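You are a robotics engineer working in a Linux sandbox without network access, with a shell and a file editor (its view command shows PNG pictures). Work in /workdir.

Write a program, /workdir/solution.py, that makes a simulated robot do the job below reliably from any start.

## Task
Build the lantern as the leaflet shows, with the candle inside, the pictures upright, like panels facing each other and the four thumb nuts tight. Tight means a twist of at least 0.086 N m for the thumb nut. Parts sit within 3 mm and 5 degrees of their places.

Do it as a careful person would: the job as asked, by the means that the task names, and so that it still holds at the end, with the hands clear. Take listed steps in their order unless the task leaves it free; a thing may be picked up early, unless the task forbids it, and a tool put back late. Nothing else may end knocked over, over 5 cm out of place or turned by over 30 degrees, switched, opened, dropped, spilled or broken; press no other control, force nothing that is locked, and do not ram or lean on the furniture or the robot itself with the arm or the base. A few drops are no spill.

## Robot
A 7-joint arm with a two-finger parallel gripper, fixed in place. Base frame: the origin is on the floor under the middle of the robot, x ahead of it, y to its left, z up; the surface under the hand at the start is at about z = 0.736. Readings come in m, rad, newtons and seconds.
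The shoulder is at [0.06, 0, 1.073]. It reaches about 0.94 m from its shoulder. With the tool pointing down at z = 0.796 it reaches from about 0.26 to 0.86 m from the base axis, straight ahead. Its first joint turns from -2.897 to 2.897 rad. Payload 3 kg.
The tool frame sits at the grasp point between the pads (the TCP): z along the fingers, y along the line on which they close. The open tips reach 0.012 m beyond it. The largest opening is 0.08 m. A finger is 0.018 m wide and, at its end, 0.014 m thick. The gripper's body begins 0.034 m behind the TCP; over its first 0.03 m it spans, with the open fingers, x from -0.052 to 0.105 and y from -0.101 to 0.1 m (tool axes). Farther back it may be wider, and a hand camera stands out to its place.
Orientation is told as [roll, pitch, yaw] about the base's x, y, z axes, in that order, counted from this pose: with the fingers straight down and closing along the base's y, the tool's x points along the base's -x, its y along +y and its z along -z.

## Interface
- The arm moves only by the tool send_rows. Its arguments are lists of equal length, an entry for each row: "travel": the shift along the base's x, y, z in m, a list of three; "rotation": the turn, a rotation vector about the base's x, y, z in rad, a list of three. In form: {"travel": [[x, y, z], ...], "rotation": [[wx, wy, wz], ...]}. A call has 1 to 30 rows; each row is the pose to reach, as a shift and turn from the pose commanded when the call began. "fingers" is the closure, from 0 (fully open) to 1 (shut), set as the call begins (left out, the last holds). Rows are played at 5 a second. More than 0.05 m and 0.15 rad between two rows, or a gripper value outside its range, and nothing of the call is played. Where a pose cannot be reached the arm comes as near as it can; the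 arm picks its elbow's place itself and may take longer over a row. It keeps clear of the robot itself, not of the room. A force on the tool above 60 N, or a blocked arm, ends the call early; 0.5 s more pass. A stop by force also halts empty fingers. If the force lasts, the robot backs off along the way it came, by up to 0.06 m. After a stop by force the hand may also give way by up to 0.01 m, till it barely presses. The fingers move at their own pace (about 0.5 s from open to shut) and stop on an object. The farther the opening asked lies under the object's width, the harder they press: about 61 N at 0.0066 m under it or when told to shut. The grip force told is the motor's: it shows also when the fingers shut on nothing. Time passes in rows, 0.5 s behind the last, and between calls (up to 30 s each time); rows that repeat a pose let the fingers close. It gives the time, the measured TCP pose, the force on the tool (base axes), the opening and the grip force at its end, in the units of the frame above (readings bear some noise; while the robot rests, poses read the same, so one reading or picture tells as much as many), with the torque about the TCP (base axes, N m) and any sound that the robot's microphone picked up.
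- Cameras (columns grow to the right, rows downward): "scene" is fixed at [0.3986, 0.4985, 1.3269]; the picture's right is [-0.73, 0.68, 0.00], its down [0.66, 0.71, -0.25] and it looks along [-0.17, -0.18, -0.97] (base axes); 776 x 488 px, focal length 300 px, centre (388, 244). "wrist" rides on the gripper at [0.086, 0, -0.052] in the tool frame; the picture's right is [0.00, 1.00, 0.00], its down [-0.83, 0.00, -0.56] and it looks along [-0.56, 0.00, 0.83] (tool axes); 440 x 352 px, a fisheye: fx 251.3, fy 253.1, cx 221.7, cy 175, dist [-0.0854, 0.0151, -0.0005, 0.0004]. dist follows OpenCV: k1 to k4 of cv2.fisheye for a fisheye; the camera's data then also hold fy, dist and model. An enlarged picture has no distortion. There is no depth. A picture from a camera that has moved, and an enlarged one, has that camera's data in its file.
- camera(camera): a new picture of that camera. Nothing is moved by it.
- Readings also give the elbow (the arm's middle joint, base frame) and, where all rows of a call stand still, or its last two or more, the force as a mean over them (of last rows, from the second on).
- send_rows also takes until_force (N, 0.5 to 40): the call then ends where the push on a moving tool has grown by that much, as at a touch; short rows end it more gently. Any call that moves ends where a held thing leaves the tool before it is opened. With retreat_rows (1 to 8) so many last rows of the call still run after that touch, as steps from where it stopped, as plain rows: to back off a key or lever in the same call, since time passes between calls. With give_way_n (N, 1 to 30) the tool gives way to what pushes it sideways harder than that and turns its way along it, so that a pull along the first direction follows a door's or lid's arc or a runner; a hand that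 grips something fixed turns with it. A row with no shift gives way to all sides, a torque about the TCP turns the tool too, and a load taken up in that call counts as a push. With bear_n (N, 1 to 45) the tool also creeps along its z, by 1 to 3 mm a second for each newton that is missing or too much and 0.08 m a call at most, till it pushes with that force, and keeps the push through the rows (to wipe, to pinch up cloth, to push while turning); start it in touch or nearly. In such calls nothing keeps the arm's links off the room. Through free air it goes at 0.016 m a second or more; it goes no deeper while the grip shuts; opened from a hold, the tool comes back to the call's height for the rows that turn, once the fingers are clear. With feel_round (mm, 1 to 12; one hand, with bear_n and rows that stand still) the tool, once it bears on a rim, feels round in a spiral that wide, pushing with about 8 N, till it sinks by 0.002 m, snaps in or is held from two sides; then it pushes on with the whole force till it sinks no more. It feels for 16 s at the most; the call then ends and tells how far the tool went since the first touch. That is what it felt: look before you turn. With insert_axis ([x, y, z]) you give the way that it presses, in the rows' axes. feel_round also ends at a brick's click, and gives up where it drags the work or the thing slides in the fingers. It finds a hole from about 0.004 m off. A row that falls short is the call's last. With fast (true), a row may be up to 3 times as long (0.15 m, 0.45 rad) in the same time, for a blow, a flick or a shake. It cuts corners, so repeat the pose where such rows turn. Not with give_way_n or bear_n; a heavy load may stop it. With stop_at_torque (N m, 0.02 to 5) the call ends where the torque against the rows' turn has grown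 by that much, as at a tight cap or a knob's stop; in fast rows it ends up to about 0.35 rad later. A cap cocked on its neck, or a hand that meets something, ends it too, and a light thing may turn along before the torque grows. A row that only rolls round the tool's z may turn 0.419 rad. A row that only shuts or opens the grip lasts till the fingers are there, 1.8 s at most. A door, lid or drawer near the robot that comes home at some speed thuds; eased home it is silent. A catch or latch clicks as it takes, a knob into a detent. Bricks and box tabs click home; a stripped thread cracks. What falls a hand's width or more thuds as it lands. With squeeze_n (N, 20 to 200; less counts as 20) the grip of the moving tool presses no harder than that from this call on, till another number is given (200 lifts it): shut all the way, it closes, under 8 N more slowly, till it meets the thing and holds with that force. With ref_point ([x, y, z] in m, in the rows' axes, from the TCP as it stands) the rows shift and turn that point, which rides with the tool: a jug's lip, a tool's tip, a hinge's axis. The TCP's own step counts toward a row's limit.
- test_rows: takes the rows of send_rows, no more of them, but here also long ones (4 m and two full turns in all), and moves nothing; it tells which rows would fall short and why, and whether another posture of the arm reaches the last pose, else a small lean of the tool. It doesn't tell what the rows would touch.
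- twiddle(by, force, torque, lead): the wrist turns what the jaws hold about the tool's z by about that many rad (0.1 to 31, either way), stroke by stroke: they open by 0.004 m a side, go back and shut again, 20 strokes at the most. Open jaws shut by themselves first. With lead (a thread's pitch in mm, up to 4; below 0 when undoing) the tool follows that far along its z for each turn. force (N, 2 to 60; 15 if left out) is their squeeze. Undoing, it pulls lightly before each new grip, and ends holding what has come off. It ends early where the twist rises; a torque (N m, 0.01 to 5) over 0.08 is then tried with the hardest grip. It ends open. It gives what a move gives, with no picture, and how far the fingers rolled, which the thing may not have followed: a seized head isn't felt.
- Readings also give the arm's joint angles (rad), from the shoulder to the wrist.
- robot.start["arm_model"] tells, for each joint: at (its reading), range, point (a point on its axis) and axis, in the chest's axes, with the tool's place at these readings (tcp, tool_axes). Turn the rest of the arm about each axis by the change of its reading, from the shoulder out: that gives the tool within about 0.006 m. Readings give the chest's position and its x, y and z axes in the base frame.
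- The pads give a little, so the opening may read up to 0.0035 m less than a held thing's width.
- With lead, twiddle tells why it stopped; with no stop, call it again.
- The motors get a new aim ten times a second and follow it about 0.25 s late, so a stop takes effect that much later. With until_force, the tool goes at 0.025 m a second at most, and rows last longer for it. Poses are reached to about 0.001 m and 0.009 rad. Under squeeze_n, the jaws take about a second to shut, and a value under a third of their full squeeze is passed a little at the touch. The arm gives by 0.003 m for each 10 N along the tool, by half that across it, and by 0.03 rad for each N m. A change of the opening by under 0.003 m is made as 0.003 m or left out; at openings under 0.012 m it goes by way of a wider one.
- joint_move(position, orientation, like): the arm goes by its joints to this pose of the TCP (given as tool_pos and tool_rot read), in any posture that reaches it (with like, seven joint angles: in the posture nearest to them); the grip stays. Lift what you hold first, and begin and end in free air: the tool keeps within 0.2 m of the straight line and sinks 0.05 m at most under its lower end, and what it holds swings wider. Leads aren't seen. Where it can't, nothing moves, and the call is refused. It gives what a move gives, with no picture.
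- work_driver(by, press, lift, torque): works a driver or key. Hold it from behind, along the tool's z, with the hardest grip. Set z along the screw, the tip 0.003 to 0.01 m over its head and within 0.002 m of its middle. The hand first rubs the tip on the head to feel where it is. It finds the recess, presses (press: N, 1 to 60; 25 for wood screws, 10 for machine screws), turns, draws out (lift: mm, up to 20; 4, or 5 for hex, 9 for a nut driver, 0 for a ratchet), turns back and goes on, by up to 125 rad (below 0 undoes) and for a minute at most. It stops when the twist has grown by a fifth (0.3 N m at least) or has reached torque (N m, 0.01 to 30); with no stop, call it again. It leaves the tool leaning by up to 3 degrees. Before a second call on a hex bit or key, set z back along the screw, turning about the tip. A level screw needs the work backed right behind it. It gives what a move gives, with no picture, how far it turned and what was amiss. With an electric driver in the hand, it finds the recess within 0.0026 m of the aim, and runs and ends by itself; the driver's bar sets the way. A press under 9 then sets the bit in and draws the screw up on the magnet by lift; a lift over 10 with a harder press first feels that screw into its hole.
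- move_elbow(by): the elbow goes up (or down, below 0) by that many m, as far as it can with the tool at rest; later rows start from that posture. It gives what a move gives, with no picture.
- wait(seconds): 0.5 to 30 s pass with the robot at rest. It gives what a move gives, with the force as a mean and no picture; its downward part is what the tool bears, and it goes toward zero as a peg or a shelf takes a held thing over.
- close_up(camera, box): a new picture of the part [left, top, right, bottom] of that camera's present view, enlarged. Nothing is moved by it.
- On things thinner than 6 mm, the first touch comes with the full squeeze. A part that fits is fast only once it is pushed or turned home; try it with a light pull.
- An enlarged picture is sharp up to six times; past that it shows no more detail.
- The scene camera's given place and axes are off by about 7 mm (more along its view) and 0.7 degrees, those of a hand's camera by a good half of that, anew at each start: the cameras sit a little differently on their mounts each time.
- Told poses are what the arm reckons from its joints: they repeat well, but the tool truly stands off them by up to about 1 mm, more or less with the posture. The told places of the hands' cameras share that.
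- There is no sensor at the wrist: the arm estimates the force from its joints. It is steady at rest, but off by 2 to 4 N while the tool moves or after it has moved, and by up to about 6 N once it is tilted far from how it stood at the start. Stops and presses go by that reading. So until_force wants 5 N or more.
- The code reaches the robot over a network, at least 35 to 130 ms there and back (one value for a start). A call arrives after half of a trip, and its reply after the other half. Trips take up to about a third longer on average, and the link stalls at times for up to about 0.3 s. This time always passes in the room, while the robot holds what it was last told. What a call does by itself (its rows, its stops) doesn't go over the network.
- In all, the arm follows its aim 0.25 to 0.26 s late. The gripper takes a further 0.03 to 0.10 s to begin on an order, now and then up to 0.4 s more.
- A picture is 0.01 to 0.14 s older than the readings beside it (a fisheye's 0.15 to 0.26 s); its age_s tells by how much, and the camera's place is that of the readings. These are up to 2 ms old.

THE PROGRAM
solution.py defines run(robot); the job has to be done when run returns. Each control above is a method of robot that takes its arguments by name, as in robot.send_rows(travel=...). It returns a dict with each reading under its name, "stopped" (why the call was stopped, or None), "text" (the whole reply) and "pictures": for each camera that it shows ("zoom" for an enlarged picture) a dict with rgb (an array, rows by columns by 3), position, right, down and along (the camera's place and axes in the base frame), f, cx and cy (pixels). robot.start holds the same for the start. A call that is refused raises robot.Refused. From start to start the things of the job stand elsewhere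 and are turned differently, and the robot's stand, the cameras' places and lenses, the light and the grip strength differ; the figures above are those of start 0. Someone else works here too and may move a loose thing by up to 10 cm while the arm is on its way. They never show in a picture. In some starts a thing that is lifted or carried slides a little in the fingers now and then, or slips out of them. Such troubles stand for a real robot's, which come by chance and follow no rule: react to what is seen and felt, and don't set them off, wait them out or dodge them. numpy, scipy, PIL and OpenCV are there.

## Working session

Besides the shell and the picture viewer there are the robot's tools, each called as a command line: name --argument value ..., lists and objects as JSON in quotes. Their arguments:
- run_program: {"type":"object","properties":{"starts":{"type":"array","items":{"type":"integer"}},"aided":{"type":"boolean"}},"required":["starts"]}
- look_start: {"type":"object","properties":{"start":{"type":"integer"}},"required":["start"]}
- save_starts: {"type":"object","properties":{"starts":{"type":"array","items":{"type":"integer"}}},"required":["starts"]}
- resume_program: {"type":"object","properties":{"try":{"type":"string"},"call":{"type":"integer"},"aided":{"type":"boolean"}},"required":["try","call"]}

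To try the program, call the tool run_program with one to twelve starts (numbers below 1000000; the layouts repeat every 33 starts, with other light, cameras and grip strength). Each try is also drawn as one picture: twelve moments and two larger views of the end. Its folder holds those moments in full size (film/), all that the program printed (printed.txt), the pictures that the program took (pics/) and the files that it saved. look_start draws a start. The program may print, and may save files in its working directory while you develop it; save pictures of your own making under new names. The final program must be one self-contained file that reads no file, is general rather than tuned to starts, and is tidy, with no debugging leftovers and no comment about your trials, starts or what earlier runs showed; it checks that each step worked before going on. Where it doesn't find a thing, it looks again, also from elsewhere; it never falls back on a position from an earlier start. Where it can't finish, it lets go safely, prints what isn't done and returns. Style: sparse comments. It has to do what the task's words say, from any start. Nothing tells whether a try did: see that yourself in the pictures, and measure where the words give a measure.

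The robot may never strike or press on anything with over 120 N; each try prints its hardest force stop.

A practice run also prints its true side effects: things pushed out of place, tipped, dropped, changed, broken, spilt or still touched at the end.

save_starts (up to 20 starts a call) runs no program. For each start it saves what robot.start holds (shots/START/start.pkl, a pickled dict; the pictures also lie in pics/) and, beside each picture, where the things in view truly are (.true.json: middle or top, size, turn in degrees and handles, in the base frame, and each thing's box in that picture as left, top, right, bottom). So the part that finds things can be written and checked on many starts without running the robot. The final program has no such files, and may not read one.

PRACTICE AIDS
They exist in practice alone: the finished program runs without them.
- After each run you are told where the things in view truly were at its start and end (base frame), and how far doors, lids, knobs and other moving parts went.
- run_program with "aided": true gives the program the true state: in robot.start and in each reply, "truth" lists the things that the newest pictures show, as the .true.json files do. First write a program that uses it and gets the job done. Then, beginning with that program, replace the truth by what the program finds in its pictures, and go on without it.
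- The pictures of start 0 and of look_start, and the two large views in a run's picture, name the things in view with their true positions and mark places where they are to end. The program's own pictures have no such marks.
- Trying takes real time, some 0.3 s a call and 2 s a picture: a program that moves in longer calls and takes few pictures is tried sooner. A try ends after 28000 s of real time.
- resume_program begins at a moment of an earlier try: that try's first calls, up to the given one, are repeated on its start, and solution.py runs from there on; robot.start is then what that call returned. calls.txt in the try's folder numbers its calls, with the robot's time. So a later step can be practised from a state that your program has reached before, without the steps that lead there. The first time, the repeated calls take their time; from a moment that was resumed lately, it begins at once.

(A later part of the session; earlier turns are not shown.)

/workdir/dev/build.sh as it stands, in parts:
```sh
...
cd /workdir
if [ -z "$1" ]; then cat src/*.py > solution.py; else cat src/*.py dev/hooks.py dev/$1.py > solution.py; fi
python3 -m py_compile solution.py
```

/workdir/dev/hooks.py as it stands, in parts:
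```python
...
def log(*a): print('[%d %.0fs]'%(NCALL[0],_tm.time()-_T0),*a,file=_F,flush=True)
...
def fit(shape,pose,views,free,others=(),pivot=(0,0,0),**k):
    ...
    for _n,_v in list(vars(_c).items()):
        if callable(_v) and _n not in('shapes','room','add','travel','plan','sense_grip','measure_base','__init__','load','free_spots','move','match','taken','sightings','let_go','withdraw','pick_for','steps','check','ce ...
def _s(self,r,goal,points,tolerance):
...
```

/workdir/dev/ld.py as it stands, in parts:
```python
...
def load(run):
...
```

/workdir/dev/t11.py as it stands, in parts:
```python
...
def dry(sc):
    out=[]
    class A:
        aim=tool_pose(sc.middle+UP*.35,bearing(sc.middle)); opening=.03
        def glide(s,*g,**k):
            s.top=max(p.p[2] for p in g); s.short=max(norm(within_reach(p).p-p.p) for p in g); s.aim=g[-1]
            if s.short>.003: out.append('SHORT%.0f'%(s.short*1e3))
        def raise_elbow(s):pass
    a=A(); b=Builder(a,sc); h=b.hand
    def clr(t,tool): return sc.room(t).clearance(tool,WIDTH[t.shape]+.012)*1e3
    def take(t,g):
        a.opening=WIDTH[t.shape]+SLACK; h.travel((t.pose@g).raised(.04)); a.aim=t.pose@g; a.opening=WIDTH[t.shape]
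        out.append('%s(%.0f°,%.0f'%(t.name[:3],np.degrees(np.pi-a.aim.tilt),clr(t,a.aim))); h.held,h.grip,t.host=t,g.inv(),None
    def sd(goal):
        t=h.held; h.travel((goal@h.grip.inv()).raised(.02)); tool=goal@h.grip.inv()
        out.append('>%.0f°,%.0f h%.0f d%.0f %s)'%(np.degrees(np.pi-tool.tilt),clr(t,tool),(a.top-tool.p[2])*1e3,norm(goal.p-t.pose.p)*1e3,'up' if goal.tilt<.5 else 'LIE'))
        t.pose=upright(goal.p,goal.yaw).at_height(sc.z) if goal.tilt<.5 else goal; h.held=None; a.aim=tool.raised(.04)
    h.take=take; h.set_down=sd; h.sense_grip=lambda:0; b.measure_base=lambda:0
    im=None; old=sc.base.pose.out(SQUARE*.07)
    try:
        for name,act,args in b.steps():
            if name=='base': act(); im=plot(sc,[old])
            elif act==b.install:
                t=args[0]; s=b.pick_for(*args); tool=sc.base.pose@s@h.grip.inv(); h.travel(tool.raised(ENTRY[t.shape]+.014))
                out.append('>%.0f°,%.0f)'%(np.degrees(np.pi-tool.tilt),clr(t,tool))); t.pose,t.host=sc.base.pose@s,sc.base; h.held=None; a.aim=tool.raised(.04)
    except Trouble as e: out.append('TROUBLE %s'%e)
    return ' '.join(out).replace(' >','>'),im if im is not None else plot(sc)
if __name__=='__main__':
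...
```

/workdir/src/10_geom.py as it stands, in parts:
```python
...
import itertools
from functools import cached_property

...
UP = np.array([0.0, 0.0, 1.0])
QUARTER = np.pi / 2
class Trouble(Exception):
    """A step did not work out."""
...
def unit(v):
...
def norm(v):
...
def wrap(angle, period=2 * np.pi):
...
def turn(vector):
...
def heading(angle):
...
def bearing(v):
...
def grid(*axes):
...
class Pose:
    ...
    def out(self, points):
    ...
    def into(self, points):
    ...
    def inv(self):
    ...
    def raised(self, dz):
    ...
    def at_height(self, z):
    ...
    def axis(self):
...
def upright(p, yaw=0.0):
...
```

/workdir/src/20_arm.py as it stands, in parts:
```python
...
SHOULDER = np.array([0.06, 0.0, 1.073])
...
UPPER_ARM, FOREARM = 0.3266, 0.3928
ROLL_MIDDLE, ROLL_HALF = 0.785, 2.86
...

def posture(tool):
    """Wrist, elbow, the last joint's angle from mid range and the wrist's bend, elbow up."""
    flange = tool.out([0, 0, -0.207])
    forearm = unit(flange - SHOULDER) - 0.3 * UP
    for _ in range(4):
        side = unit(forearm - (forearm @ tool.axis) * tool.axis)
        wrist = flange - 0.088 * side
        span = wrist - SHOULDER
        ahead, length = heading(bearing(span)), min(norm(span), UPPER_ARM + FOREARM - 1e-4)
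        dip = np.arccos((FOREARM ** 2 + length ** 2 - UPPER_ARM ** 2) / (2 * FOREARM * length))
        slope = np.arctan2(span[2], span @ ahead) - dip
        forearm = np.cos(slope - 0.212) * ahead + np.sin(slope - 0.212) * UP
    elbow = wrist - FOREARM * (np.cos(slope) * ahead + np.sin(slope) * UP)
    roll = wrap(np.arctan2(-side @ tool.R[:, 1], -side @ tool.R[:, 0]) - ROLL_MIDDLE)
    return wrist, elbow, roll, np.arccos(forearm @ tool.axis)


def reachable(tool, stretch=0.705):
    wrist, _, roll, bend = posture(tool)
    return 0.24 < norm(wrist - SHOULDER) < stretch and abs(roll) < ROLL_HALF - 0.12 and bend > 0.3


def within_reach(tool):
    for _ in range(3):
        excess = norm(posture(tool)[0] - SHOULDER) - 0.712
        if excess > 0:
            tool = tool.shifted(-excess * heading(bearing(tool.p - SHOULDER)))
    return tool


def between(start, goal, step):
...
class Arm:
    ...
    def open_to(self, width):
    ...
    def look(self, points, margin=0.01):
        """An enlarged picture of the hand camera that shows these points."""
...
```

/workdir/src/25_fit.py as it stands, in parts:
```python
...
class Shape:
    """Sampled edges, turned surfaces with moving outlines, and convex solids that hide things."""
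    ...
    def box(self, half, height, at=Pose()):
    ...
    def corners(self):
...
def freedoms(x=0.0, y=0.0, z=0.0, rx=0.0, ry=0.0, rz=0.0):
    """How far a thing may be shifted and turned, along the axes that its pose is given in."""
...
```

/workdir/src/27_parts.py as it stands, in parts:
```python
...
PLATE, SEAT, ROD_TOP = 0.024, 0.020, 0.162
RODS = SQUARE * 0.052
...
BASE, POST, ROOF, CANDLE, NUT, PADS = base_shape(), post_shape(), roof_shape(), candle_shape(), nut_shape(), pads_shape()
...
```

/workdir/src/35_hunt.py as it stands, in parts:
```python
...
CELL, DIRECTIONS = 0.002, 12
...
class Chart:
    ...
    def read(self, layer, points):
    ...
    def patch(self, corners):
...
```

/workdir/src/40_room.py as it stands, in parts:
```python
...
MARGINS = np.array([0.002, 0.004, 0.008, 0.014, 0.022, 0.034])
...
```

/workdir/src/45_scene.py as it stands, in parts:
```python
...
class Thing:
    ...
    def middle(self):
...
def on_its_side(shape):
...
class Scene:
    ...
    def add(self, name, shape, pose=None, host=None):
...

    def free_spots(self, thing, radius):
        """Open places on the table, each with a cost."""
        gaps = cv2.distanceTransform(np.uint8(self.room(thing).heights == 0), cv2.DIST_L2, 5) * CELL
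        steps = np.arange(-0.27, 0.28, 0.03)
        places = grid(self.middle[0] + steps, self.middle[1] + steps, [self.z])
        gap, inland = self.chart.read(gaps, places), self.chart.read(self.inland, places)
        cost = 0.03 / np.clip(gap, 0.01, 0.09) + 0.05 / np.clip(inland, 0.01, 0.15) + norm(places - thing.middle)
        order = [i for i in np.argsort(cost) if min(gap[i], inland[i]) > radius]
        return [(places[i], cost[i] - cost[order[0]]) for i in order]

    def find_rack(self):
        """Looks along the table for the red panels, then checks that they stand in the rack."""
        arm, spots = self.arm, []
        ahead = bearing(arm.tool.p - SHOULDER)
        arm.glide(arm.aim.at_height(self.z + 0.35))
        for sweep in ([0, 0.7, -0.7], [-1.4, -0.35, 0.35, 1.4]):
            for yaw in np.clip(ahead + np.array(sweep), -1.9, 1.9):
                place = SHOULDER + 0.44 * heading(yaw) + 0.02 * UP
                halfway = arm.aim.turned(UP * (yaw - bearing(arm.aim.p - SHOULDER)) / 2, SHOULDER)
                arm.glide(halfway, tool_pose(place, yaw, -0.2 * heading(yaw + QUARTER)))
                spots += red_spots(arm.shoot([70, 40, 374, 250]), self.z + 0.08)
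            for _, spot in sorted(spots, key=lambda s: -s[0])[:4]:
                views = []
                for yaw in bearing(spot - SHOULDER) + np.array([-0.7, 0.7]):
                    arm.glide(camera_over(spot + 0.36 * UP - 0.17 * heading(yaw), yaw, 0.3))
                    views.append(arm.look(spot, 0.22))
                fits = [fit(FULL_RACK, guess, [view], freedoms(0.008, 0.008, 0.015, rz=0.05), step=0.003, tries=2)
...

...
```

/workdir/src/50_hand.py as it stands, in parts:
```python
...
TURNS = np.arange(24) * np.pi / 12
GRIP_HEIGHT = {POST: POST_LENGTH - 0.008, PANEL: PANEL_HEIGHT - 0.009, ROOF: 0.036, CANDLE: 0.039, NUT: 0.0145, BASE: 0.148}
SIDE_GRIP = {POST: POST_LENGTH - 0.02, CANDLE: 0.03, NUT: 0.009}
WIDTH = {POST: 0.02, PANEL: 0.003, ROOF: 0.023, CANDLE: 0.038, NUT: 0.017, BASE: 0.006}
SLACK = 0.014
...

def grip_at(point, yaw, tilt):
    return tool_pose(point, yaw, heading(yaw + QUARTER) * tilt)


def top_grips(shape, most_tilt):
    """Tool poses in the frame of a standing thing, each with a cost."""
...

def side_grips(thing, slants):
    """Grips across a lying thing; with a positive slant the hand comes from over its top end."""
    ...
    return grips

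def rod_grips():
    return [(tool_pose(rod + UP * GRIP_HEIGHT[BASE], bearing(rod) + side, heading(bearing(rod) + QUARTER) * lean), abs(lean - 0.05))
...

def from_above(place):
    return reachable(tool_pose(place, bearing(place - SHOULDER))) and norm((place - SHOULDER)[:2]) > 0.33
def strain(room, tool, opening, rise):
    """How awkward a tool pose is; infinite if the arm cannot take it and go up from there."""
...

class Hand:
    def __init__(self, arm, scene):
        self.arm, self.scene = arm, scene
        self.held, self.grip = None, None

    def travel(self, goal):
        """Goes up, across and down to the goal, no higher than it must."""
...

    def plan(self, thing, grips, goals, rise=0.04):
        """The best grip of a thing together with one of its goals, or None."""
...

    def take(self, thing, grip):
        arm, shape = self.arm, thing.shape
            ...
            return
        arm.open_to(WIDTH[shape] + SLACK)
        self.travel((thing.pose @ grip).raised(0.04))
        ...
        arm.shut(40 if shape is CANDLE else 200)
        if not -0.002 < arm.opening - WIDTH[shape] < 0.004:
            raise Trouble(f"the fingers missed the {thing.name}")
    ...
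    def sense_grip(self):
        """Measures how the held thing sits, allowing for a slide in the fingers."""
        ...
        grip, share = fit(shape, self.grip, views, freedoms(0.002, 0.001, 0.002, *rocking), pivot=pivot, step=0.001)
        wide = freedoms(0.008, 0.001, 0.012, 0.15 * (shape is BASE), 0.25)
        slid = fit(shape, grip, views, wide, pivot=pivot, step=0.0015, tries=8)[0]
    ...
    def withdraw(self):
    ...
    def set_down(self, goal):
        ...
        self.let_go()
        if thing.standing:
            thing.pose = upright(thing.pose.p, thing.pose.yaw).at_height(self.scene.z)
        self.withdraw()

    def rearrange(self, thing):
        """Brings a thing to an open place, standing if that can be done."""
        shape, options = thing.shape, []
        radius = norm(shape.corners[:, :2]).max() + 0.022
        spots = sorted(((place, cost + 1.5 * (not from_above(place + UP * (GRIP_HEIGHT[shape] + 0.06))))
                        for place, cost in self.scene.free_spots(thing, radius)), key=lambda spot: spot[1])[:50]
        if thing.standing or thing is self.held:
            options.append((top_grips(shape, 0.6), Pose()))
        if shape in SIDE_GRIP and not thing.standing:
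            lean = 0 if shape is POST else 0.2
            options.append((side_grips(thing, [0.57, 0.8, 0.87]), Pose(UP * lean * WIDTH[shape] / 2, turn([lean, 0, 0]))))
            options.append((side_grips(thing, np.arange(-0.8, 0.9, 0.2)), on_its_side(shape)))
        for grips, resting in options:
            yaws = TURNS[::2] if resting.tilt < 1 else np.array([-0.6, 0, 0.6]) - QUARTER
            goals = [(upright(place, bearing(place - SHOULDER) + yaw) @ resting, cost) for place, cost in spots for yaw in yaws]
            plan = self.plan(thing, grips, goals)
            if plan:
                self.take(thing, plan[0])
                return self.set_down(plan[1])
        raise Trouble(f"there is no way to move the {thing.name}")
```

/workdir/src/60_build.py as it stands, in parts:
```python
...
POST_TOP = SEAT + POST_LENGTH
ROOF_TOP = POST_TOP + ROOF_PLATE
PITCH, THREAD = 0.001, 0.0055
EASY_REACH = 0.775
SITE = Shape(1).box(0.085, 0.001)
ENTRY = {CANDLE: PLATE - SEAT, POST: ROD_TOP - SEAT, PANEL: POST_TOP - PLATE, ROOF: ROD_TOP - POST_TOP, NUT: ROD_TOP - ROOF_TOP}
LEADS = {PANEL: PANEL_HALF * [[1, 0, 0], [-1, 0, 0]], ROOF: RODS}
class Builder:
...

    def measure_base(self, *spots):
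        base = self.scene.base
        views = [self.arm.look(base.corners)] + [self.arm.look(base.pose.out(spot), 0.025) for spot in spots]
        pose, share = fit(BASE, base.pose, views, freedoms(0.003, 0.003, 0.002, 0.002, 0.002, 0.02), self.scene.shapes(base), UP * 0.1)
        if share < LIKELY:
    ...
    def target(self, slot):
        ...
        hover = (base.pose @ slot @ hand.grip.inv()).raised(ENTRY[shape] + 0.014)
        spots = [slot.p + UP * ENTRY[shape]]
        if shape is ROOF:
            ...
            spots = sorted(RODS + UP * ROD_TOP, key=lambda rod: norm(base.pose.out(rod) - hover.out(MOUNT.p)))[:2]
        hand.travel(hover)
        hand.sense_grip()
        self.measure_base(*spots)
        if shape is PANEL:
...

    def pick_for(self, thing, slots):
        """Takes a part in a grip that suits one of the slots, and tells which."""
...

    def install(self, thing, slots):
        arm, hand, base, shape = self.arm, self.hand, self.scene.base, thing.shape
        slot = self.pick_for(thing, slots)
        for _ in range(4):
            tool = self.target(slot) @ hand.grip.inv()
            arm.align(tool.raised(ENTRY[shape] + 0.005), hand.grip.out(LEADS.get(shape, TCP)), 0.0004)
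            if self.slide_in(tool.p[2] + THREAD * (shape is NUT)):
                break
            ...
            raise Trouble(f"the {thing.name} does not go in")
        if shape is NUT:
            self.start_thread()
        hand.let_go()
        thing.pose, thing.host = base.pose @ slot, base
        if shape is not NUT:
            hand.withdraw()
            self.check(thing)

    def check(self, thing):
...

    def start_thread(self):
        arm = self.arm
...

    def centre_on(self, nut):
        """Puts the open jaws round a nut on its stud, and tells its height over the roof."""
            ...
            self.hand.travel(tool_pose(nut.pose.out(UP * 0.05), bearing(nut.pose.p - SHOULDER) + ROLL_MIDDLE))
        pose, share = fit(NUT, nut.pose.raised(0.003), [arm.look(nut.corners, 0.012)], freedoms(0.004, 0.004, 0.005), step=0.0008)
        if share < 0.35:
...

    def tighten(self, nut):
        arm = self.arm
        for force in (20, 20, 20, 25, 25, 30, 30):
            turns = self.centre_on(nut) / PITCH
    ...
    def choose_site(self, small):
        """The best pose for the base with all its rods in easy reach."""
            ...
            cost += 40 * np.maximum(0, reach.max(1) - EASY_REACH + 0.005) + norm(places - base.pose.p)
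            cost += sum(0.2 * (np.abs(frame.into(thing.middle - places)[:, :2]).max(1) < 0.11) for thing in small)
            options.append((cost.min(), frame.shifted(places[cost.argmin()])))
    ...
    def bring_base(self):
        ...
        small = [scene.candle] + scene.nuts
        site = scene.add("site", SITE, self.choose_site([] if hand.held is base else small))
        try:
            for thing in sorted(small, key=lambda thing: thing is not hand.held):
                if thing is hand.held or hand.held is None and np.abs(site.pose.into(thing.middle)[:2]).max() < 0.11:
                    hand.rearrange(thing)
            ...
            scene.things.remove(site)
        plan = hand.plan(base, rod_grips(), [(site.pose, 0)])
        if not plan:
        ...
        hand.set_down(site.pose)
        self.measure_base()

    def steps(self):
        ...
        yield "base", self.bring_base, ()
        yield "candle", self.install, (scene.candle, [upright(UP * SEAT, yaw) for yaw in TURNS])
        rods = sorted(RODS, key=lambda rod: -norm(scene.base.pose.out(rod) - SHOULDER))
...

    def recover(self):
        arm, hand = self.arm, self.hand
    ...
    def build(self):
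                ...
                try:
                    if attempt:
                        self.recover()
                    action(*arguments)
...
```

```bash
cd /workdir && cut -c1-1200 runs/025_start0/log.txt; cd dev; python3 -c "
from ld import *
import re,collections
R=pickle.load(open('/workdir/runs/025_start0/log.pkl','rb'))['R']; print(len(R))
C=collections.Counter(re.sub(r'[-\d.]+','#',r[-1])[:160] for r in R)
for k,v in C.most_common(8): print(v,k)
print([r[-1] for r in R if len(r[-1])>150][:2])"
```

```text
[1 69s] {'at': [1.25437, -0.1384, 0.00122, 2.44067, 0.0, 0.8395, 1.25594], 'range': [[-2.86234, 2.86234], [-1.72788, 1.72788], [-2.86234, 2.86234], [0.10472, 3.03687], [-2.86234, 2.86234], [-0.57596, 3.12414], [-3.64774, 2.07694]], 'point': [[0.06, 0.0, 0.0], [0.06, 0.0, 0.0], [0.0464, -0.0414, 0.313], [0.0718, 0.0363, 0.3244], [0.1775, 0.3603, 0.1292], [0.1775, 0.3603, 0.1292], [0.2048, 0.444, 0.0222]], 'axis': [[0.0, 0.0, 1.0], [-0.9504, 0.3111, 0.0], [-0.0429, -0.1311, 0.9904], [-0.9507, 0.31, -0.0002], [0.2308, 0.7075, -0.668], [-0.9507, 0.31, -0.0001], [0.0001, -0.0002, -1.0]], 'slides': [False, False, False, False, False, False, False], 'tcp': [0.2048, 0.444, -0.0778], 'tool_axes': [[-1.0, 0.0003, -0.0001], [0.0003, 1.0, -0.0002], [0.0001, -0.0002, -1.0]]}
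587
538 every row is in reach
4 would fall short: row #, # (row #: the arm would meet the robot's body; short by # m and # rad; no clear posture reaches the last pose from here; it does with t
3 would fall short: row #, # (row #: the arm would meet the robot's body; short by # m and # rad; another posture of the arm reaches the last pose)
3 would fall short: row #, #, # (row #: the arm would meet the robot's body; short by # m and # rad; no clear posture reaches the last pose from here; it does wit
2 would fall short: row #, #, #, #, #, #, #, # (row #: the arm would meet the robot's body; short by # m and # rad; no clear posture reaches the last pose from he
2 would fall short: row # (row #: the arm is stretched; short by # m and # rad; no clear posture reaches the last pose from here; it does with the tool turned by 
2 would fall short: row #, #, # (row #: joint #, # at its end (# is at the shoulder); short by # m and # rad; another posture of the arm reaches the last pose)
2 would fall short: row #, #, #, # (row #: the arm would meet the robot's body; short by # m and # rad; another posture of the arm reaches the last pose)
["would fall short: row 13, 14, 15, 16, 17, 18, 19, 20 (row 13: the arm would meet the robot's body; short by 0.004 m and 0.017 rad; no clear posture reaches the last pose from here; it does with the tool turned by [-0.175, 0.14, 0.122] rad about the base axes)", 'would fall short: row 14, 15, 16, 17, 18, 19 (row 14: joint 2, 5 at its end (1 is at the shoulder); short by 0.008 m and 0.087 rad; another posture of the arm reaches the last pose)']
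```

```bash
cd /workdir/dev; python3 -c "
from ld import *
import re,collections
R=pickle.load(open('/workdir/runs/025_start0/log.pkl','rb'))['R']
ok=[]
for r,z,tilt,d,p,M,t in sorted(R,key=lambda x:x[0]):
    g=Pose(p,M); w,e,roll,bend=posture(g); good=t.startswith('every')
    f=(r,z,tilt,d,norm(w-SHOULDER),(w-SHOULDER)@heading(bearing(p-SHOULDER)),roll,bend)
    if good: ok.append(f)
    else: print('r%.2f z%.2f tilt%.2f d%.1f W%.3f Wr%.2f roll%.2f bend%.2f'%f,'OK' if reachable(g) else '',t[t.index('(')+8:][:30].strip(),re.search(r'by (\S+) m and (\S+)',t).groups() if 'short by' in t else '')
ok=np.array(ok); print(ok.min(0),ok.max(0)); print((ok[:,7]<.3).sum(),np.sort(ok[:,4])[-22:])
"
```

```text
r0.25 z0.75 tilt0.38 d-0.0 W0.275 Wr0.26 roll-2.69 bend0.35 OK joint 4, 6 at its end (1 is a ('0.028', '0.035')
r0.25 z0.90 tilt1.47 d-0.3 W0.108 Wr0.06 roll0.42 bend1.52  joint 4, 6 at its end (1 is a ('0.009', '0.087')
r0.25 z0.75 tilt0.40 d1.0 W0.272 Wr0.25 roll2.72 bend0.38 OK the arm would meet the robot' ('0.008', '0.017')
r0.25 z0.90 tilt1.00 d-0.9 W0.154 Wr0.14 roll2.30 bend0.98  joint 4 at its end (1 is at t ('0.026', '0.209')
r0.25 z0.75 tilt0.00 d1.2 W0.362 Wr0.34 roll-1.36 bend0.14  the arm would meet the robot' ('0.01', '0.035')
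r0.26 z0.75 tilt0.78 d-0.8 W0.247 Wr0.21 roll1.36 bend0.82 OK the arm would meet the robot' ('0.008', '0.052')
r0.26 z0.90 tilt1.16 d-0.0 W0.104 Wr0.10 roll-0.14 bend0.68  joint 4, 5 at its end (1 is a ('0.004', '0.035')
r0.26 z0.90 tilt0.00 d-3.1 W0.175 Wr0.17 roll-2.33 bend0.59  the arm would meet the robot' ('0.006', '0.052')
r0.26 z0.90 tilt0.57 d-0.3 W0.237 Wr0.23 roll2.39 bend0.24  joint 4 at its end (1 is at th ('0.03', '0.087')
r0.26 z0.75 tilt0.17 d0.3 W0.325 Wr0.31 roll0.05 bend0.07  the arm would meet the robot' ('0.008', '0.052')
r0.26 z0.75 tilt0.86 d0.1 W0.204 Wr0.16 roll1.74 bend1.10  the arm would meet the robot' ('0.004', '0.017')
r0.26 z0.75 tilt0.00 d-0.0 W0.368 Wr0.35 roll-2.75 bend0.15  the arm would meet the robot' ('0.009', '0.017')
r0.27 z0.90 tilt0.19 d1.2 W0.178 Wr0.18 roll1.32 bend0.53  the arm would meet the robot' ('0.007', '0.017')
r0.28 z0.90 tilt0.38 d-1.2 W0.188 Wr0.18 roll2.72 bend0.58  joint 4, 7 at its end (1 is a ('0.013', '0.122')
r0.28 z0.75 tilt0.01 d-2.8 W0.391 Wr0.37 roll-2.40 bend0.21  the arm would meet the robot' ('0.004', '0.0')
r0.29 z0.90 tilt1.10 d0.6 W0.160 Wr0.15 roll-2.66 bend0.95  joint 4, 7 at its end (1 is a ('0.008', '0.052')
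r0.29 z0.90 tilt0.32 d0.5 W0.178 Wr0.17 roll-1.25 bend0.18  joint 4 at its end (1 is at t ('0.005', '0.035')
r0.29 z0.75 tilt0.76 d1.0 W0.285 Wr0.25 roll3.03 bend0.76  the arm would meet the robot' ('0.014', '0.035')
r0.30 z0.75 tilt0.65 d0.2 W0.268 Wr0.25 roll-1.28 bend0.66 OK joint 5 at its end (1 is at t ('0.01', '0.052')
r0.31 z0.90 tilt0.83 d0.9 W0.209 Wr0.20 roll2.41 bend0.75  joint 4 at its end (1 is at t ('0.009', '0.035')
r0.31 z0.90 tilt1.25 d0.5 W0.169 Wr0.16 roll0.41 bend1.10  the arm would meet the robot' ('0.004', '0.035')
r0.32 z0.90 tilt0.96 d-0.1 W0.200 Wr0.20 roll2.67 bend0.50  joint 4, 7 at its end (1 is a ('0.012', '0.052')
r0.32 z0.90 tilt1.39 d0.2 W0.153 Wr0.14 roll0.81 bend1.30  the arm would meet the robot' ('0.017', '0.157')
r0.33 z0.90 tilt1.57 d-2.3 W0.493 Wr0.46 roll3.02 bend1.98  the arm would meet the robot' ('0.008', '0.105')
r0.34 z0.75 tilt0.79 d0.2 W0.280 Wr0.25 roll-0.89 bend0.81 OK the arm would meet the robot' ('0.014', '0.105')
r0.34 z0.90 tilt1.35 d-1.3 W0.320 Wr0.27 roll3.06 bend1.44  the arm would meet the robot' ('0.005', '0.052')
r0.35 z0.75 tilt0.74 d0.0 W0.297 Wr0.28 roll-2.18 bend0.71 OK joint 5 at its end (1 is at t ('0.005', '0.017')
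r0.36 z0.90 tilt1.56 d-1.4 W0.370 Wr0.30 roll1.63 bend1.65 OK the arm would meet the robot' ('0.008', '0.122')
r0.37 z0.90 tilt0.93 d-0.1 W0.258 Wr0.26 roll0.60 bend0.46 OK the arm would meet the robot' ('0.005', '0.07')
r0.38 z0.90 tilt1.50 d-0.2 W0.196 Wr0.18 roll-1.71 bend1.50  joint 4 at its end (1 is at t ('0.005', '0.052')
r0.38 z0.90 tilt0.76 d-2.1 W0.403 Wr0.39 roll2.90 bend1.23  the arm would meet the robot' ('0.003', '0.052')
r0.40 z0.90 tilt1.56 d-0.1 W0.215 Wr0.20 roll-2.59 bend1.59  joint 5 at its end (1 is at t ('0.012', '0.105')
r0.44 z0.90 tilt0.71 d0.1 W0.378 Wr0.38 roll-1.60 bend0.13  joint 6 at its end (1 is at t ('0.004', '0.035')
r0.47 z0.75 tilt0.42 d-1.4 W0.427 Wr0.41 roll2.07 bend0.48 OK the arm would meet the robot' ('0.006', '0.07')
r0.47 z0.75 tilt0.79 d-1.9 W0.493 Wr0.47 roll2.36 bend1.04 OK the arm would meet the robot' ('0.005', '0.052')
r0.49 z0.90 tilt1.06 d-1.9 W0.517 Wr0.49 roll2.52 bend1.51 OK the arm would meet the robot' ('0.005', '0.105')
r0.49 z0.75 tilt0.83 d-0.3 W0.416 Wr0.40 roll1.30 bend0.61 OK joint 6 at its end (1 is at t ('0.004', '0.035')
r0.49 z0.90 tilt1.05 d-1.0 W0.394 Wr0.38 roll2.55 bend1.00 OK the arm would meet the robot' ('0.01', '0.175')
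r0.57 z0.90 tilt1.54 d0.9 W0.443 Wr0.41 roll-1.69 bend1.39 OK joint 2, 7 at its end (1 is a ('0.005', '0.087')
r0.57 z0.90 tilt0.92 d-0.9 W0.453 Wr0.45 roll2.58 bend0.75 OK the arm would meet the robot' ('0.007', '0.122')
r0.61 z0.90 tilt1.50 d0.1 W0.421 Wr0.41 roll0.88 bend1.14 OK joint 5 at its end (1 is at t ('0.004', '0.07')
r0.65 z0.90 tilt0.70 d-0.8 W0.520 Wr0.52 roll2.04 bend0.53 OK the arm would meet the robot' ('0.003', '0.052')
r0.72 z0.75 tilt0.72 d-2.1 W0.726 Wr0.71 roll-2.89 bend1.64  the arm is stretched; short b ('0.005', '0.017')
r0.74 z0.90 tilt1.35 d-0.2 W0.558 Wr0.56 roll2.36 bend0.71 OK joint 5, 7 at its end (1 is a ('0.005', '0.035')
r0.75 z0.90 tilt1.43 d-0.1 W0.565 Wr0.56 roll2.67 bend0.79 OK joint 5, 7 at its end (1 is a ('0.005', '0.035')
r0.80 z0.90 tilt1.31 d-0.1 W0.621 Wr0.62 roll-1.89 bend0.49 OK joint 5 at its end (1 is at t ('0.009', '0.052')
r0.80 z0.75 tilt0.06 d-1.6 W0.724 Wr0.71 roll1.35 bend1.19  the arm is stretched; short b ('0.004', '0.0')
r0.80 z0.90 tilt1.54 d0.1 W0.604 Wr0.60 roll-0.86 bend0.84 OK joint 2, 5 at its end (1 is a ('0.008', '0.087')
r0.81 z0.90 tilt1.14 d-1.1 W0.680 Wr0.67 roll2.33 bend1.11 OK joint 2, 7 at its end (1 is a ('0.009', '0.087')
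[ 0.2525  0.75    0.     -3.1397  0.1885  0.1852 -3.1346  0.0408] [0.8992 0.9    1.5919 3.1399 0.7223 0.7188 3.1162 2.236 ]
95 [0.7079 0.7083 0.7104 0.7107 0.7114 0.7114 0.7116 0.7118 0.7128 0.7131 0.7157 0.7162 0.7166 0.7168 0.7172 0.7176 0.7188 0.7196 0.7202 0.7214 0.7218 0.7223]
```

```bash
cd /workdir
python3 - <<'E'
p='src/20_arm.py'; s=open(p).read()
a=s.index('def posture'); b=s.index('def within_reach')
s=s[:a]+'''def posture(tool):
    """With the elbow up: wrist, elbow, the last joint's angle from mid range and the forearm's twist."""
    flange = tool.out([0, 0, -0.207])
    side = unit(flange - SHOULDER + 0.01 * UP)
    for _ in range(4):
        side = unit(side - (side @ tool.axis) * tool.axis)
        wrist, roll = flange - 0.088 * side, np.arctan2(-side @ tool.R[:, 1], -side @ tool.R[:, 0])
        span = wrist - SHOULDER
        ahead, length = heading(bearing(span)), np.clip(norm(span), 0.1, UPPER_ARM + FOREARM - 1e-4)
        dip = np.arccos((FOREARM ** 2 + length ** 2 - UPPER_ARM ** 2) / (2 * FOREARM * length))
        slope = np.arctan2(span[2], span @ ahead) - dip
        forearm = np.cos(slope - 0.212) * ahead + np.sin(slope - 0.212) * UP
        over = unit(UP - forearm[2] * forearm + 0.05 * ahead)
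        straight = forearm @ tool.axis > 0.96
        side = over if straight else forearm
    elbow = wrist - FOREARM * (np.cos(slope) * ahead + np.sin(slope) * UP)
    twist = 0 if straight else np.arctan2(abs(ahead[0] * tool.axis[1] - ahead[1] * tool.axis[0]), -over @ tool.axis)
    return wrist, elbow, wrap(roll - ROLL_MIDDLE), twist


def effort(tool):
    """Grows from zero as the arm nears its limits, and is infinite beyond them."""
    wrist, _, roll, twist = posture(tool)
    stretch, roll_limit = norm(wrist - SHOULDER), ROLL_HALF - 0.12 if tool.axis[2] < -0.94 else 1.8
    if not 0.24 < stretch < 0.712 or abs(roll) > roll_limit or twist > 1.8 or norm((tool.p - SHOULDER)[:2]) < 0.29:
        return np.inf
    return 10 * max(0, stretch - 0.675, 0.35 - stretch) + max(0, abs(roll) - roll_limit + 0.45) + max(0, twist - 1.5)


'''+s[b:]
s=s.replace("- SHOULDER) - 0.712\n","- SHOULDER) - 0.716\n")
open(p,'w').write(s)
E
cd dev; python3 -c "
from ld import *
R=pickle.load(open('/workdir/runs/025_start0/log.pkl','rb'))['R']
n=0;t0=time.time()
for r,z,tilt,d,p,M,t in sorted(R,key=lambda x:x[0]):
    g=Pose(p,M); w,e,roll,bend=posture(g); good=t.startswith('every')
    f=(r,z,tilt,d,norm(w-SHOULDER),roll,bend,effort(g))
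    if np.isfinite(effort(g)):
        n+=good
        if not good: print('r%.2f z%.2f tilt%.2f d%.1f W%.3f roll%.2f tw%.2f eff%.2f'%f,t[:140])
print(n,time.time()-t0)
"
```

```text
r0.36 z0.90 tilt1.56 d-1.4 W0.371 roll1.63 tw1.19 eff0.28 would fall short: row 13, 14, 15, 16, 17, 18, 19, 20, 21, 22 (row 13: the arm would meet the robot's body; short by 0.008 m and 0.122 rad; a
r0.44 z0.90 tilt0.71 d0.1 W0.378 roll-1.61 tw0.00 eff0.26 would fall short: row 21, 22 (row 21: joint 6 at its end (1 is at the shoulder); short by 0.004 m and 0.035 rad; another posture of the arm 
318 0.3049914836883545
```

```bash
cd /workdir; python3 - <<'E'
p='src/50_hand.py'; s=open(p).read()
a=s.index('def side_grips'); b=s.index('def rod_grips')
s=s[:a]+'''def side_grips(shape, slants, skews=(0,)):
    """Grips of a lying thing; with a positive slant and no skew the hand comes from over its top end."""
    grips, lying = [], on_its_side(shape)
    for side, slant, skew in grid([1, -1], slants, skews):
        along = SIDE_GRIP[shape] + 0.007 * np.sin(slant) * (skew == 0) + 0.003 * np.sin(skew) ** 2
        tool = grip_at(lying.out(UP * along), bearing(side * lying.axis) + skew, side * slant)
        lowest = 0.012 * np.cos(slant) + 0.009 * abs(np.sin(slant)) + 0.002
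        grips.append((lying.inv() @ tool.at_height(max(tool.p[2], lowest)), 0.3 * (skew != 0) + 0.5 * abs(np.sin(2 * skew))))
    return grips


'''+s[b:]
a=s.index('def from_above'); b=s.index('class Hand')
s=s[:a]+'''def strain(room, tool, opening, rise=0.04):
    """How awkward a tool pose is; infinite if the arm cannot take it and go up from there."""
    cost = effort(tool)
    clearance = room.clearance(tool, opening) if cost < np.inf else 0
    if clearance < MARGINS[0]:
        return np.inf
    return 0.004 / clearance + max(cost, effort(tool.raised(rise))) + 0.3 * (np.pi - tool.tilt) ** 2


'''+s[b:]
a=s.index('    def plan('); b=s.index('    def take(')
s=s[:a]+'''    def plan(self, thing, grips, goals, rise=0.04, then=()):
        """The best grip of a thing and the best of its goals, where one of the later grips should work."""
        room, opening = self.scene.room(thing), WIDTH[thing.shape] + SLACK
        if thing is self.held:
            picks = [(0, self.grip.inv())]
        else:
            picks = [(cost + self.doubts * self.dice.random() / 4 + strain(room, thing.pose @ grip, span(thing.shape, grip) + SLACK), grip)
                     for grip, cost in grips]

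        @cache
        def outlook(goal):
            return min(4, min((cost + strain(room, goal @ grip, opening) for grip, cost in then), default=0))

        goals, least, best = sorted(goals, key=lambda g: g[1]), np.inf, None
        for pick, grip in sorted(picks, key=lambda p: p[0])[:24]:
            for goal, cost in goals:
                if pick + cost + 0.15 >= least:
                    break
                total = pick + cost + strain(room, goal @ grip, opening - 0.004, rise)
                if total < least and total + outlook(goal) < least:
                    least, best = total + outlook(goal), (grip, goal)
        return best

'''+s[b:]
s=s.replace('''def grip_at(''','''def span(shape, grip):
    """How far the jaws must be apart to go round a thing."""
    return 2 * np.abs(grip.into(shape.corners)[:, 1]).max() if shape is NUT else WIDTH[shape]


def grip_at(''')
s=s.replace("        self.held, self.grip = None, None\n","        self.held, self.grip = None, None\n        self.doubts, self.dice = 0, np.random.default_rng(0)\n")
s=s.replace("arm.open_to(WIDTH[shape] + SLACK)","arm.open_to(span(shape, grip) + SLACK)")
s=s.replace("if not -0.002 < arm.opening - WIDTH[shape] < 0.004:","if not WIDTH[shape] - 0.002 < arm.opening < span(shape, grip) + 0.004:")
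s=s.replace("wide = freedoms(0.008, 0.001, 0.012, 0.15 * (shape is BASE), 0.25)","wide = freedoms(0.004, 0.002, 0.005, 0.15, 0.3, 0.6 * (abs(grip.axis[2]) < 0.9)) if shape is NUT else \\\n            freedoms(0.008, 0.001, 0.012, 0.15 * (shape is BASE), 0.25)")
a=s.index('    def rearrange(')
s=s[:a]+'''    def rearrange(self, thing):
        """Brings a thing to an open place where it is easier to take."""
        shape, options = thing.shape, []
        spots = self.scene.free_spots(thing, norm(shape.corners[:, :2]).max() + 0.02)[:60]
        from_top = top_grips(shape, 0.1)[::4] if shape in (NUT, CANDLE) else top_grips(shape, 0)
        if thing.standing:
            options.append((top_grips(shape, 0.6), Pose(), from_top))
        elif shape is CANDLE:
            options.append((side_grips(shape, [0.4, 0.57, 0.7, 0.85]), Pose(UP * 0.003, turn([0.15, 0, 0])), from_top))
        if shape in SIDE_GRIP and (thing is self.held or not thing.standing):
            skews = TURNS[:12:2] if shape is NUT else [0]
            options.append((side_grips(shape, np.arange(-0.76, 0.8, 0.19), skews), on_its_side(shape), side_grips(shape, [0.4, 0.57])))
        for grips, resting, then in options:
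            plan = self.plan(thing, grips, [(upright(place, yaw) @ resting, cost) for place, cost in spots for yaw in TURNS[::2]], then=then)
            if plan:
                self.take(thing, plan[0])
                return self.set_down(plan[1])
        raise Trouble(f"there is no way to move the {thing.name}")

    def take_for(self, thing, goals, rise):
        """Takes a thing in a grip that suits one of the goals, and tells which."""
        shape = thing.shape
        for _ in range(4):
            grips = side_grips(shape, np.arange(0, 0.8, 0.19)) if shape in (NUT, POST) else []
            plan = self.plan(thing, top_grips(shape, 0.4) if thing.standing else grips, [(goal, 0) for goal in goals], rise)
            if plan:
                self.take(thing, plan[0])
                return plan[1]
            self.rearrange(thing)
        raise Trouble(f"there is no way to fit the {thing.name}")


'''
s=s.replace('''        if thing.standing:
            thing.pose = upright(thing.pose.p, thing.pose.yaw).at_height(self.scene.z)
''','''        thing.pose = upright(goal.p, goal.yaw).at_height(self.scene.z) if thing.standing else goal
''')
open(p,'w').write(s)
p='src/10_geom.py'; s=open(p).read()
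s=s.replace("import cached_property","import cache, cached_property")
open(p,'w').write(s)
p='src/60_build.py'; s=open(p).read()
a=s.index('    def pick_for('); b=s.index('    def install(')
s=s[:a]+s[b:]
s=s.replace("slot = self.pick_for(thing, slots)","slot = base.pose.inv() @ hand.take_for(thing, [base.pose @ slot for slot in slots], ENTRY[shape] + 0.016)")
a=s.index('    def start_thread('); b=s.index('    def centre_on(')
s=s[:a]+s[b:]
s=s.replace('''        if shape is NUT:
            self.start_thread()
''','').replace('''        if shape is not NUT:
            hand.withdraw()
''','''        hand.withdraw()
        if shape is not NUT:
''')
a=s.index('    def measure_base('); b=s.index('        pose, share = fit(BASE')
s=s[:a]+'''    def look_at_base(self, spots=()):
        base = self.scene.base
        return [self.arm.look(base.corners)] + [self.arm.look(base.pose.out(spot), 0.025) for spot in spots]

    def measure_base(self, views):
        base = self.scene.base
'''+s[b:]
s=s.replace('''        hand.travel(hover)
        hand.sense_grip()
        self.measure_base(*spots)''','''        if hover.axis[2] > -0.9:
            hand.travel(hover.raised(0.05))
            views = self.look_at_base(spots)
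        hand.travel(hover)
        hand.sense_grip()
        self.measure_base(views + self.look_at_base(spots))''').replace("        spots = [slot.p + UP * ENTRY[shape]]","        spots, views = [slot.p + UP * ENTRY[shape]], []")
s=s.replace("self.measure_base()","self.measure_base(self.look_at_base())")
open(p,'w').write(s)
p='dev/t11.py'; s=open(p).read()
s=s.replace("b.measure_base=lambda:0","b.measure_base=b.look_at_base=lambda *a:0").replace("s=b.pick_for(*args)","s=sc.base.pose.inv()@h.take_for(t,[sc.base.pose@q for q in args[1]],ENTRY[t.shape]+.016)")
s=s.replace("    return ' '.join(out).replace(' >','>'),","    import re\n    return re.sub(r'(pos|pan|roo)\\([026]°,(8|14|22|34)>[06]°,(8|14|22|34)\\) ','',' '.join(out).replace(' >','>')),")
open(p,'w').write(s)
p='dev/hooks.py'; s=open(p).read()
s=s.replace("'pick_for',","'take_for','look_at_base',")
open(p,'w').write(s)
E
cd dev; python3 t11.py
```

```text
0 7 can(0°,22>0°,14) pan(2°,4>0°,22) nut(0°,34>0°,34 h96 d269 LIE) nut(0°,34>0°,34 h20 d0 LIE) nut(0°,34>0°,34 h20 d0 LIE) nut(0°,34>0°,34 h20 d0 LIE) TROUBLE there is no way to fit the nut
1 7 SHORT18 can(11°,14>11°,22 h100 d260 up) can(0°,22>0°,14) pan(2°,4>0°,22) nut(11°,8>11°,22 h35 d132 LIE) nut(0°,34>0°,34 h36 d30 LIE) nut(0°,34>0°,34 h20 d0 LIE) nut(0°,34>0°,34 h20 d0 LIE) TROUBLE there is no way to fit the nut
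3 8 can(17°,14>17°,14 h180 d349 up) can(0°,14>0°,14) pan(2°,4>0°,22) nut(11°,22>11°,34 h35 d156 LIE) nut(11°,34>11°,34 h35 d63 LIE) nut(0°,34>0°,34 h20 d0 LIE) nut(0°,34>0°,34 h20 d0 LIE) TROUBLE there is no way to fit the nut
5 6 can(0°,34>0°,14) pan(2°,4>0°,22) nut(11°,22>11°,34 h35 d51 LIE) nut(0°,34>0°,34 h20 d0 LIE) nut(0°,34>0°,34 h20 d0 LIE) nut(0°,34>0°,34 h20 d0 LIE) TROUBLE there is no way to fit the nut
9 3 can(6°,8>6°,14 h150 d490 up) TROUBLE there is no way to move the nut
13 0 TROUBLE there is no way to move the nut
16 0 TROUBLE there is no way to move the nut
20 3 can(0°,8>0°,14 h60 d350 up) TROUBLE there is no way to move the nut
21 3 can(0°,34>0°,14) pan(2°,4>0°,22) TROUBLE there is no way to move the nut
25 6 can(0°,34>0°,14) pan(2°,4>0°,22) nut(11°,2>11°,22 h175 d307 LIE) nut(0°,34>0°,22 h36 d30 LIE) nut(22°,34>22°,34 h20 d0 LIE) nut(22°,34>22°,34 h20 d0 LIE) TROUBLE there is no way to fit the nut
26 0 TROUBLE there is no way to move the nut
30 3 TROUBLE there is no way to move the candle
```

View /workdir/v/a.png

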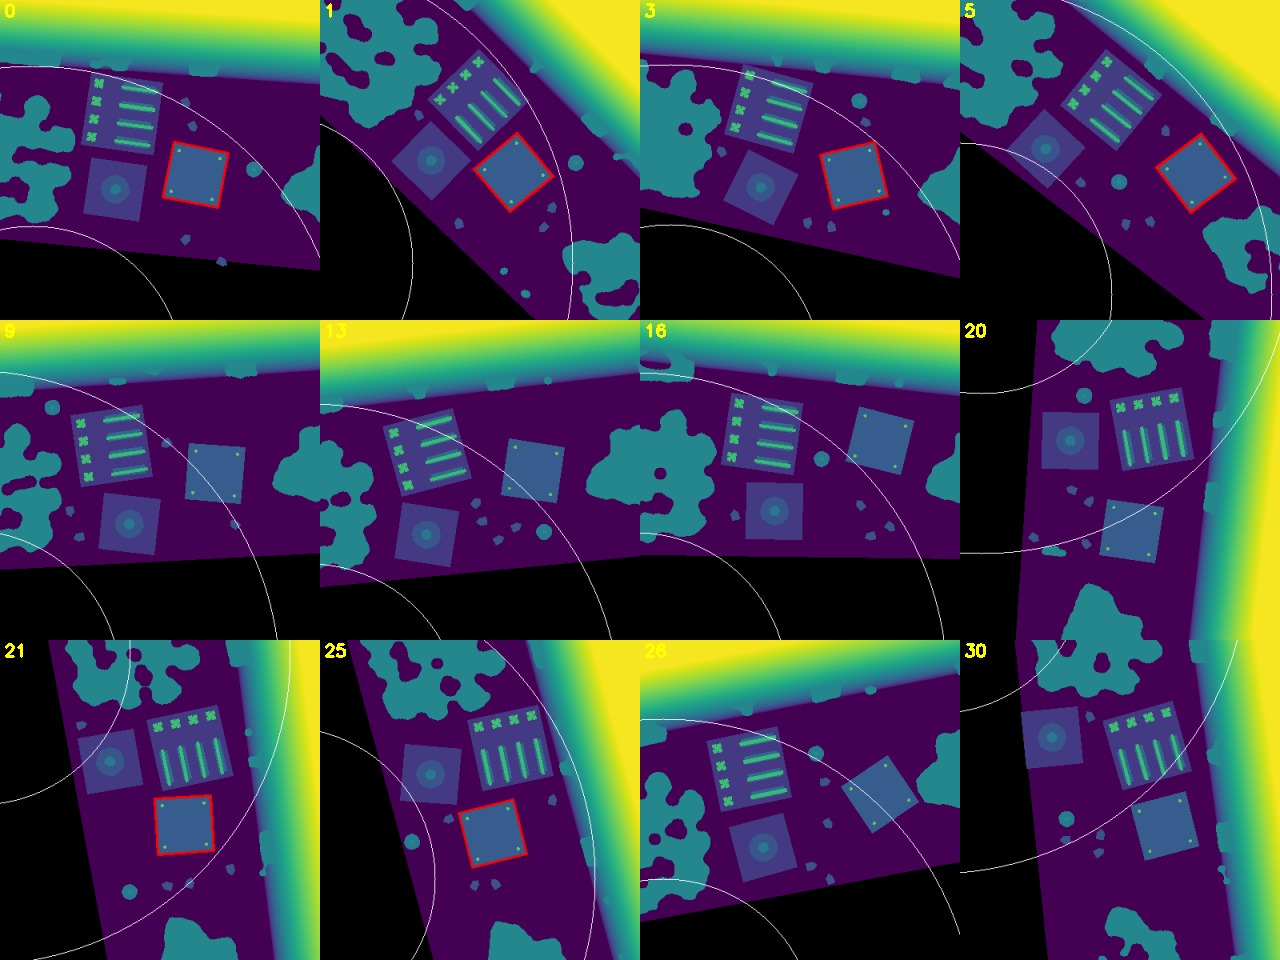

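```bash
cd /workdir; python3 - <<'E'
p='src/45_scene.py'; s=open(p).read()
a=s.index('    def free_spots('); b=s.index('    def find_rack(')
s=s[:a]+'''    def gaps(self, *without, site=None):
        """Each cell's distance from the nearest obstacle; a site is kept free for the base."""
        taken = self.room(*without).heights + (self.chart.patch(site.out(BASE.corners * 1.15)) if site else 0)
        return cv2.distanceTransform(np.uint8(taken == 0), cv2.DIST_L2, 5) * CELL

    def free_spots(self, thing, radius, site):
        """Open places on the table, each with a cost."""
        steps = np.arange(-0.28, 0.29, 0.02)
        places = grid(self.middle[0] + steps, self.middle[1] + steps, [self.z])
        gap, inland = self.chart.read(self.gaps(thing, site=site), places), self.chart.read(self.inland, places)
        cost = 0.02 / np.clip(gap, 0.01, 0.09) + 0.04 / np.clip(inland, 0.01, 0.15)
        cost += 2 * norm(places - thing.middle) + 2 * norm(places - (site or self.base.pose).p)
        cost += 8 * np.maximum(0, norm((places - SHOULDER)[:, :2]) - 0.78)
        order = [i for i in np.argsort(cost) if min(gap[i], inland[i]) > radius]
        return [(places[i], cost[i] - cost[order[0]]) for i in order]

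'''+s[b:]
open(p,'w').write(s)
p='src/50_hand.py'; s=open(p).read()
s=s.replace("NUT: 0.009}","NUT: 0.01}").replace("0.003 * np.sin(skew) ** 2","0.002 * np.sin(skew) ** 2")
a=s.index('    def rearrange(')
s=s[:a]+'''    def plan_move(self, thing, site):
        shape, options = thing.shape, []
        spots = self.scene.free_spots(thing, norm(shape.corners[:, :2]).max() + 0.02, site)[:80]
        from_top = top_grips(shape, 0.1)[::4] if shape in (NUT, CANDLE) else top_grips(shape, 0)
        if thing.standing:
            options.append((top_grips(shape, 0.6), Pose(), from_top))
        elif shape is CANDLE:
            options.append((side_grips(shape, [0.4, 0.57, 0.7, 0.85]), Pose(UP * 0.003, turn([0.15, 0, 0])), from_top))
        if shape in SIDE_GRIP and (thing is self.held or not thing.standing):
            skews = TURNS[:12] if shape is NUT else [0]
            options.append((side_grips(shape, np.arange(-0.76, 0.8, 0.19), skews), on_its_side(shape), side_grips(shape, [0.4, 0.57])))
        for grips, resting, then in options:
            plan = self.plan(thing, grips, [(upright(place, yaw) @ resting, cost) for place, cost in spots for yaw in TURNS[::2]], then=then)
            if plan:
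                return plan
        return None

    def move_one(self, things, site=None):
        """Brings one of these things to an open place where it is easier to take."""
        for thing in [self.held] if self.held else things:
            plan = self.plan_move(thing, site)
            if plan:
                self.take(thing, plan[0])
                return self.set_down(plan[1])
        raise Trouble(f"there is no way to move the {things[0].name}")

    def take_one(self, things, goals, rise):
        """Takes one of some like things in a grip that suits one of the goals, and tells which goal."""
        shape = things[0].shape
        lying = side_grips(shape, np.arange(0, 0.8, 0.19)) if shape in (NUT, POST) else []
        for _ in range(5):
            for thing in [self.held] if self.held else things:
                plan = self.plan(thing, top_grips(shape, 0.4) if thing.standing else lying, [(goal, 0) for goal in goals], rise)
                if plan:
                    self.take(thing, plan[0])
                    return plan[1]
            self.move_one(things)
        raise Trouble(f"there is no way to fit the {things[0].name}")


'''
open(p,'w').write(s)
p='src/60_build.py'; s=open(p).read()
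s=s.replace("SITE = Shape(1).box(0.085, 0.001)\n","").replace("NUT: ROD_TOP - ROOF_TOP}","NUT: ROD_TOP - ROOF_TOP - THREAD}")
s=s.replace('''    def install(self, thing, slots):
        arm, hand, base, shape = self.arm, self.hand, self.scene.base, thing.shape
        slot = base.pose.inv() @ hand.take_for(thing, [base.pose @ slot for slot in slots], ENTRY[shape] + 0.016)
''','''    def install(self, things, slots):
        """Puts one of these things into one of these equivalent poses on the base."""
        arm, hand, base, shape = self.arm, self.hand, self.scene.base, things[0].shape
        loose = [thing for thing in things if thing.host is not base]
        slot = base.pose.inv() @ hand.take_one(loose, [base.pose @ slot for slot in slots], ENTRY[shape] + 0.016)
        thing = hand.held
''').replace(" + THREAD * (shape is NUT))",")")
s=s.replace("fit(NUT, nut.pose.raised(0.003),","fit(NUT, nut.pose.raised(-0.002),")
s=s.replace('''    def tighten(self, nut):
        arm = self.arm
''','''    def tighten(self, rod):
        arm = self.arm
        nut = min(self.scene.nuts, key=lambda n: norm(self.scene.base.pose.into(n.pose.p) - rod - UP * ROD_TOP))
''')
a=s.index('        site = scene.add("site"'); b=s.index('        plan = hand.plan(base')
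s=s[:a]+'''        site = self.choose_site([] if hand.held is base else small)
        while hand.held is not base:
            in_the_way = [thing for thing in small if thing is hand.held or np.abs(site.into(thing.corners)[:, :2]).max(1).min() < 0.082]
            if not in_the_way:
                break
            hand.move_one(in_the_way, site)
'''+s[b:]
s=s.replace("site.pose","site").replace("[:, :2]).max(1) < 0.11) for thing","[:, :2]).max(1) < 0.1) for thing")
a=s.index('        yield "candle"'); b=s.index('    def recover(')
s=s[:a]+'''        yield "candle", self.install, ([scene.candle], [upright(UP * SEAT, yaw) for yaw in TURNS])
        rods = sorted(RODS, key=lambda rod: -norm(scene.base.pose.out(rod) - SHOULDER))
        for rod in rods:
            yield "posts", self.install, (scene.posts, [upright(rod + UP * SEAT, yaw) for yaw in TURNS[::6]])
        for pair, sides in (scene.panels[:2], TURNS[[0, 12]]), (scene.panels[2:], TURNS[[6, 18]]):
            for side in sides:
                yield "panels", self.install, (pair, [upright(0.052 * heading(side) + UP * PLATE, side + q) for q in (QUARTER, -QUARTER)])
        yield "roof", self.install, ([scene.roof], [upright(UP * POST_TOP, yaw) for yaw in TURNS[::6]])
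        for rod in rods:
            yield "nuts", self.install, (scene.nuts, [upright(rod + UP * (ROOF_TOP + THREAD), yaw) for yaw in TURNS])
            yield "nuts", self.tighten, (rod,)

'''+s[b:]
s=s.replace("                    if attempt:\n","                    self.hand.doubts = attempt\n                    if attempt:\n")
open(p,'w').write(s)
p='dev/t11.py'; s=open(p).read()
s=s.replace("t=args[0]; s=sc.base.pose.inv()@h.take_for(t,[sc.base.pose@q for q in args[1]],ENTRY[t.shape]+.016);","s=sc.base.pose.inv()@h.take_one([t for t in args[0] if t.host is not sc.base],[sc.base.pose@q for q in args[1]],ENTRY[args[0][0].shape]+.016); t=h.held;")
open(p,'w').write(s)
p='dev/hooks.py'; s=open(p).read()
s=s.replace("'take_for',","'take_one','gaps','plan_move',")
open(p,'w').write(s)
E
cd dev; python3 t11.py
```

```text
Traceback (most recent call last):
  File "/workdir/dev/t11.py", line 34, in <module>
    t=time.time(); o,im=dry(ck(f'/workdir/scenes/{s}.pkl')); print(s,round(time.time()-t),o); ims.append(im)
                        ~~~^^^^^^^^^^^^^^^^^^^^^^^^^^^^^^^^
  File "/workdir/dev/t11.py", line 26, in dry
    s=sc.base.pose.inv()@h.take_one([t for t in args[0] if t.host is not sc.base],[sc.base.pose@q for q in args[1]],ENTRY[args[0][0].shape]+.016); t=h.held; tool=sc.base.pose@s@h.grip.inv(); h.travel(tool.raised(ENTRY[t.shape]+.014))
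                                                           ^^^^^^
AttributeError: 'Thing' object has no attribute 'host'
```

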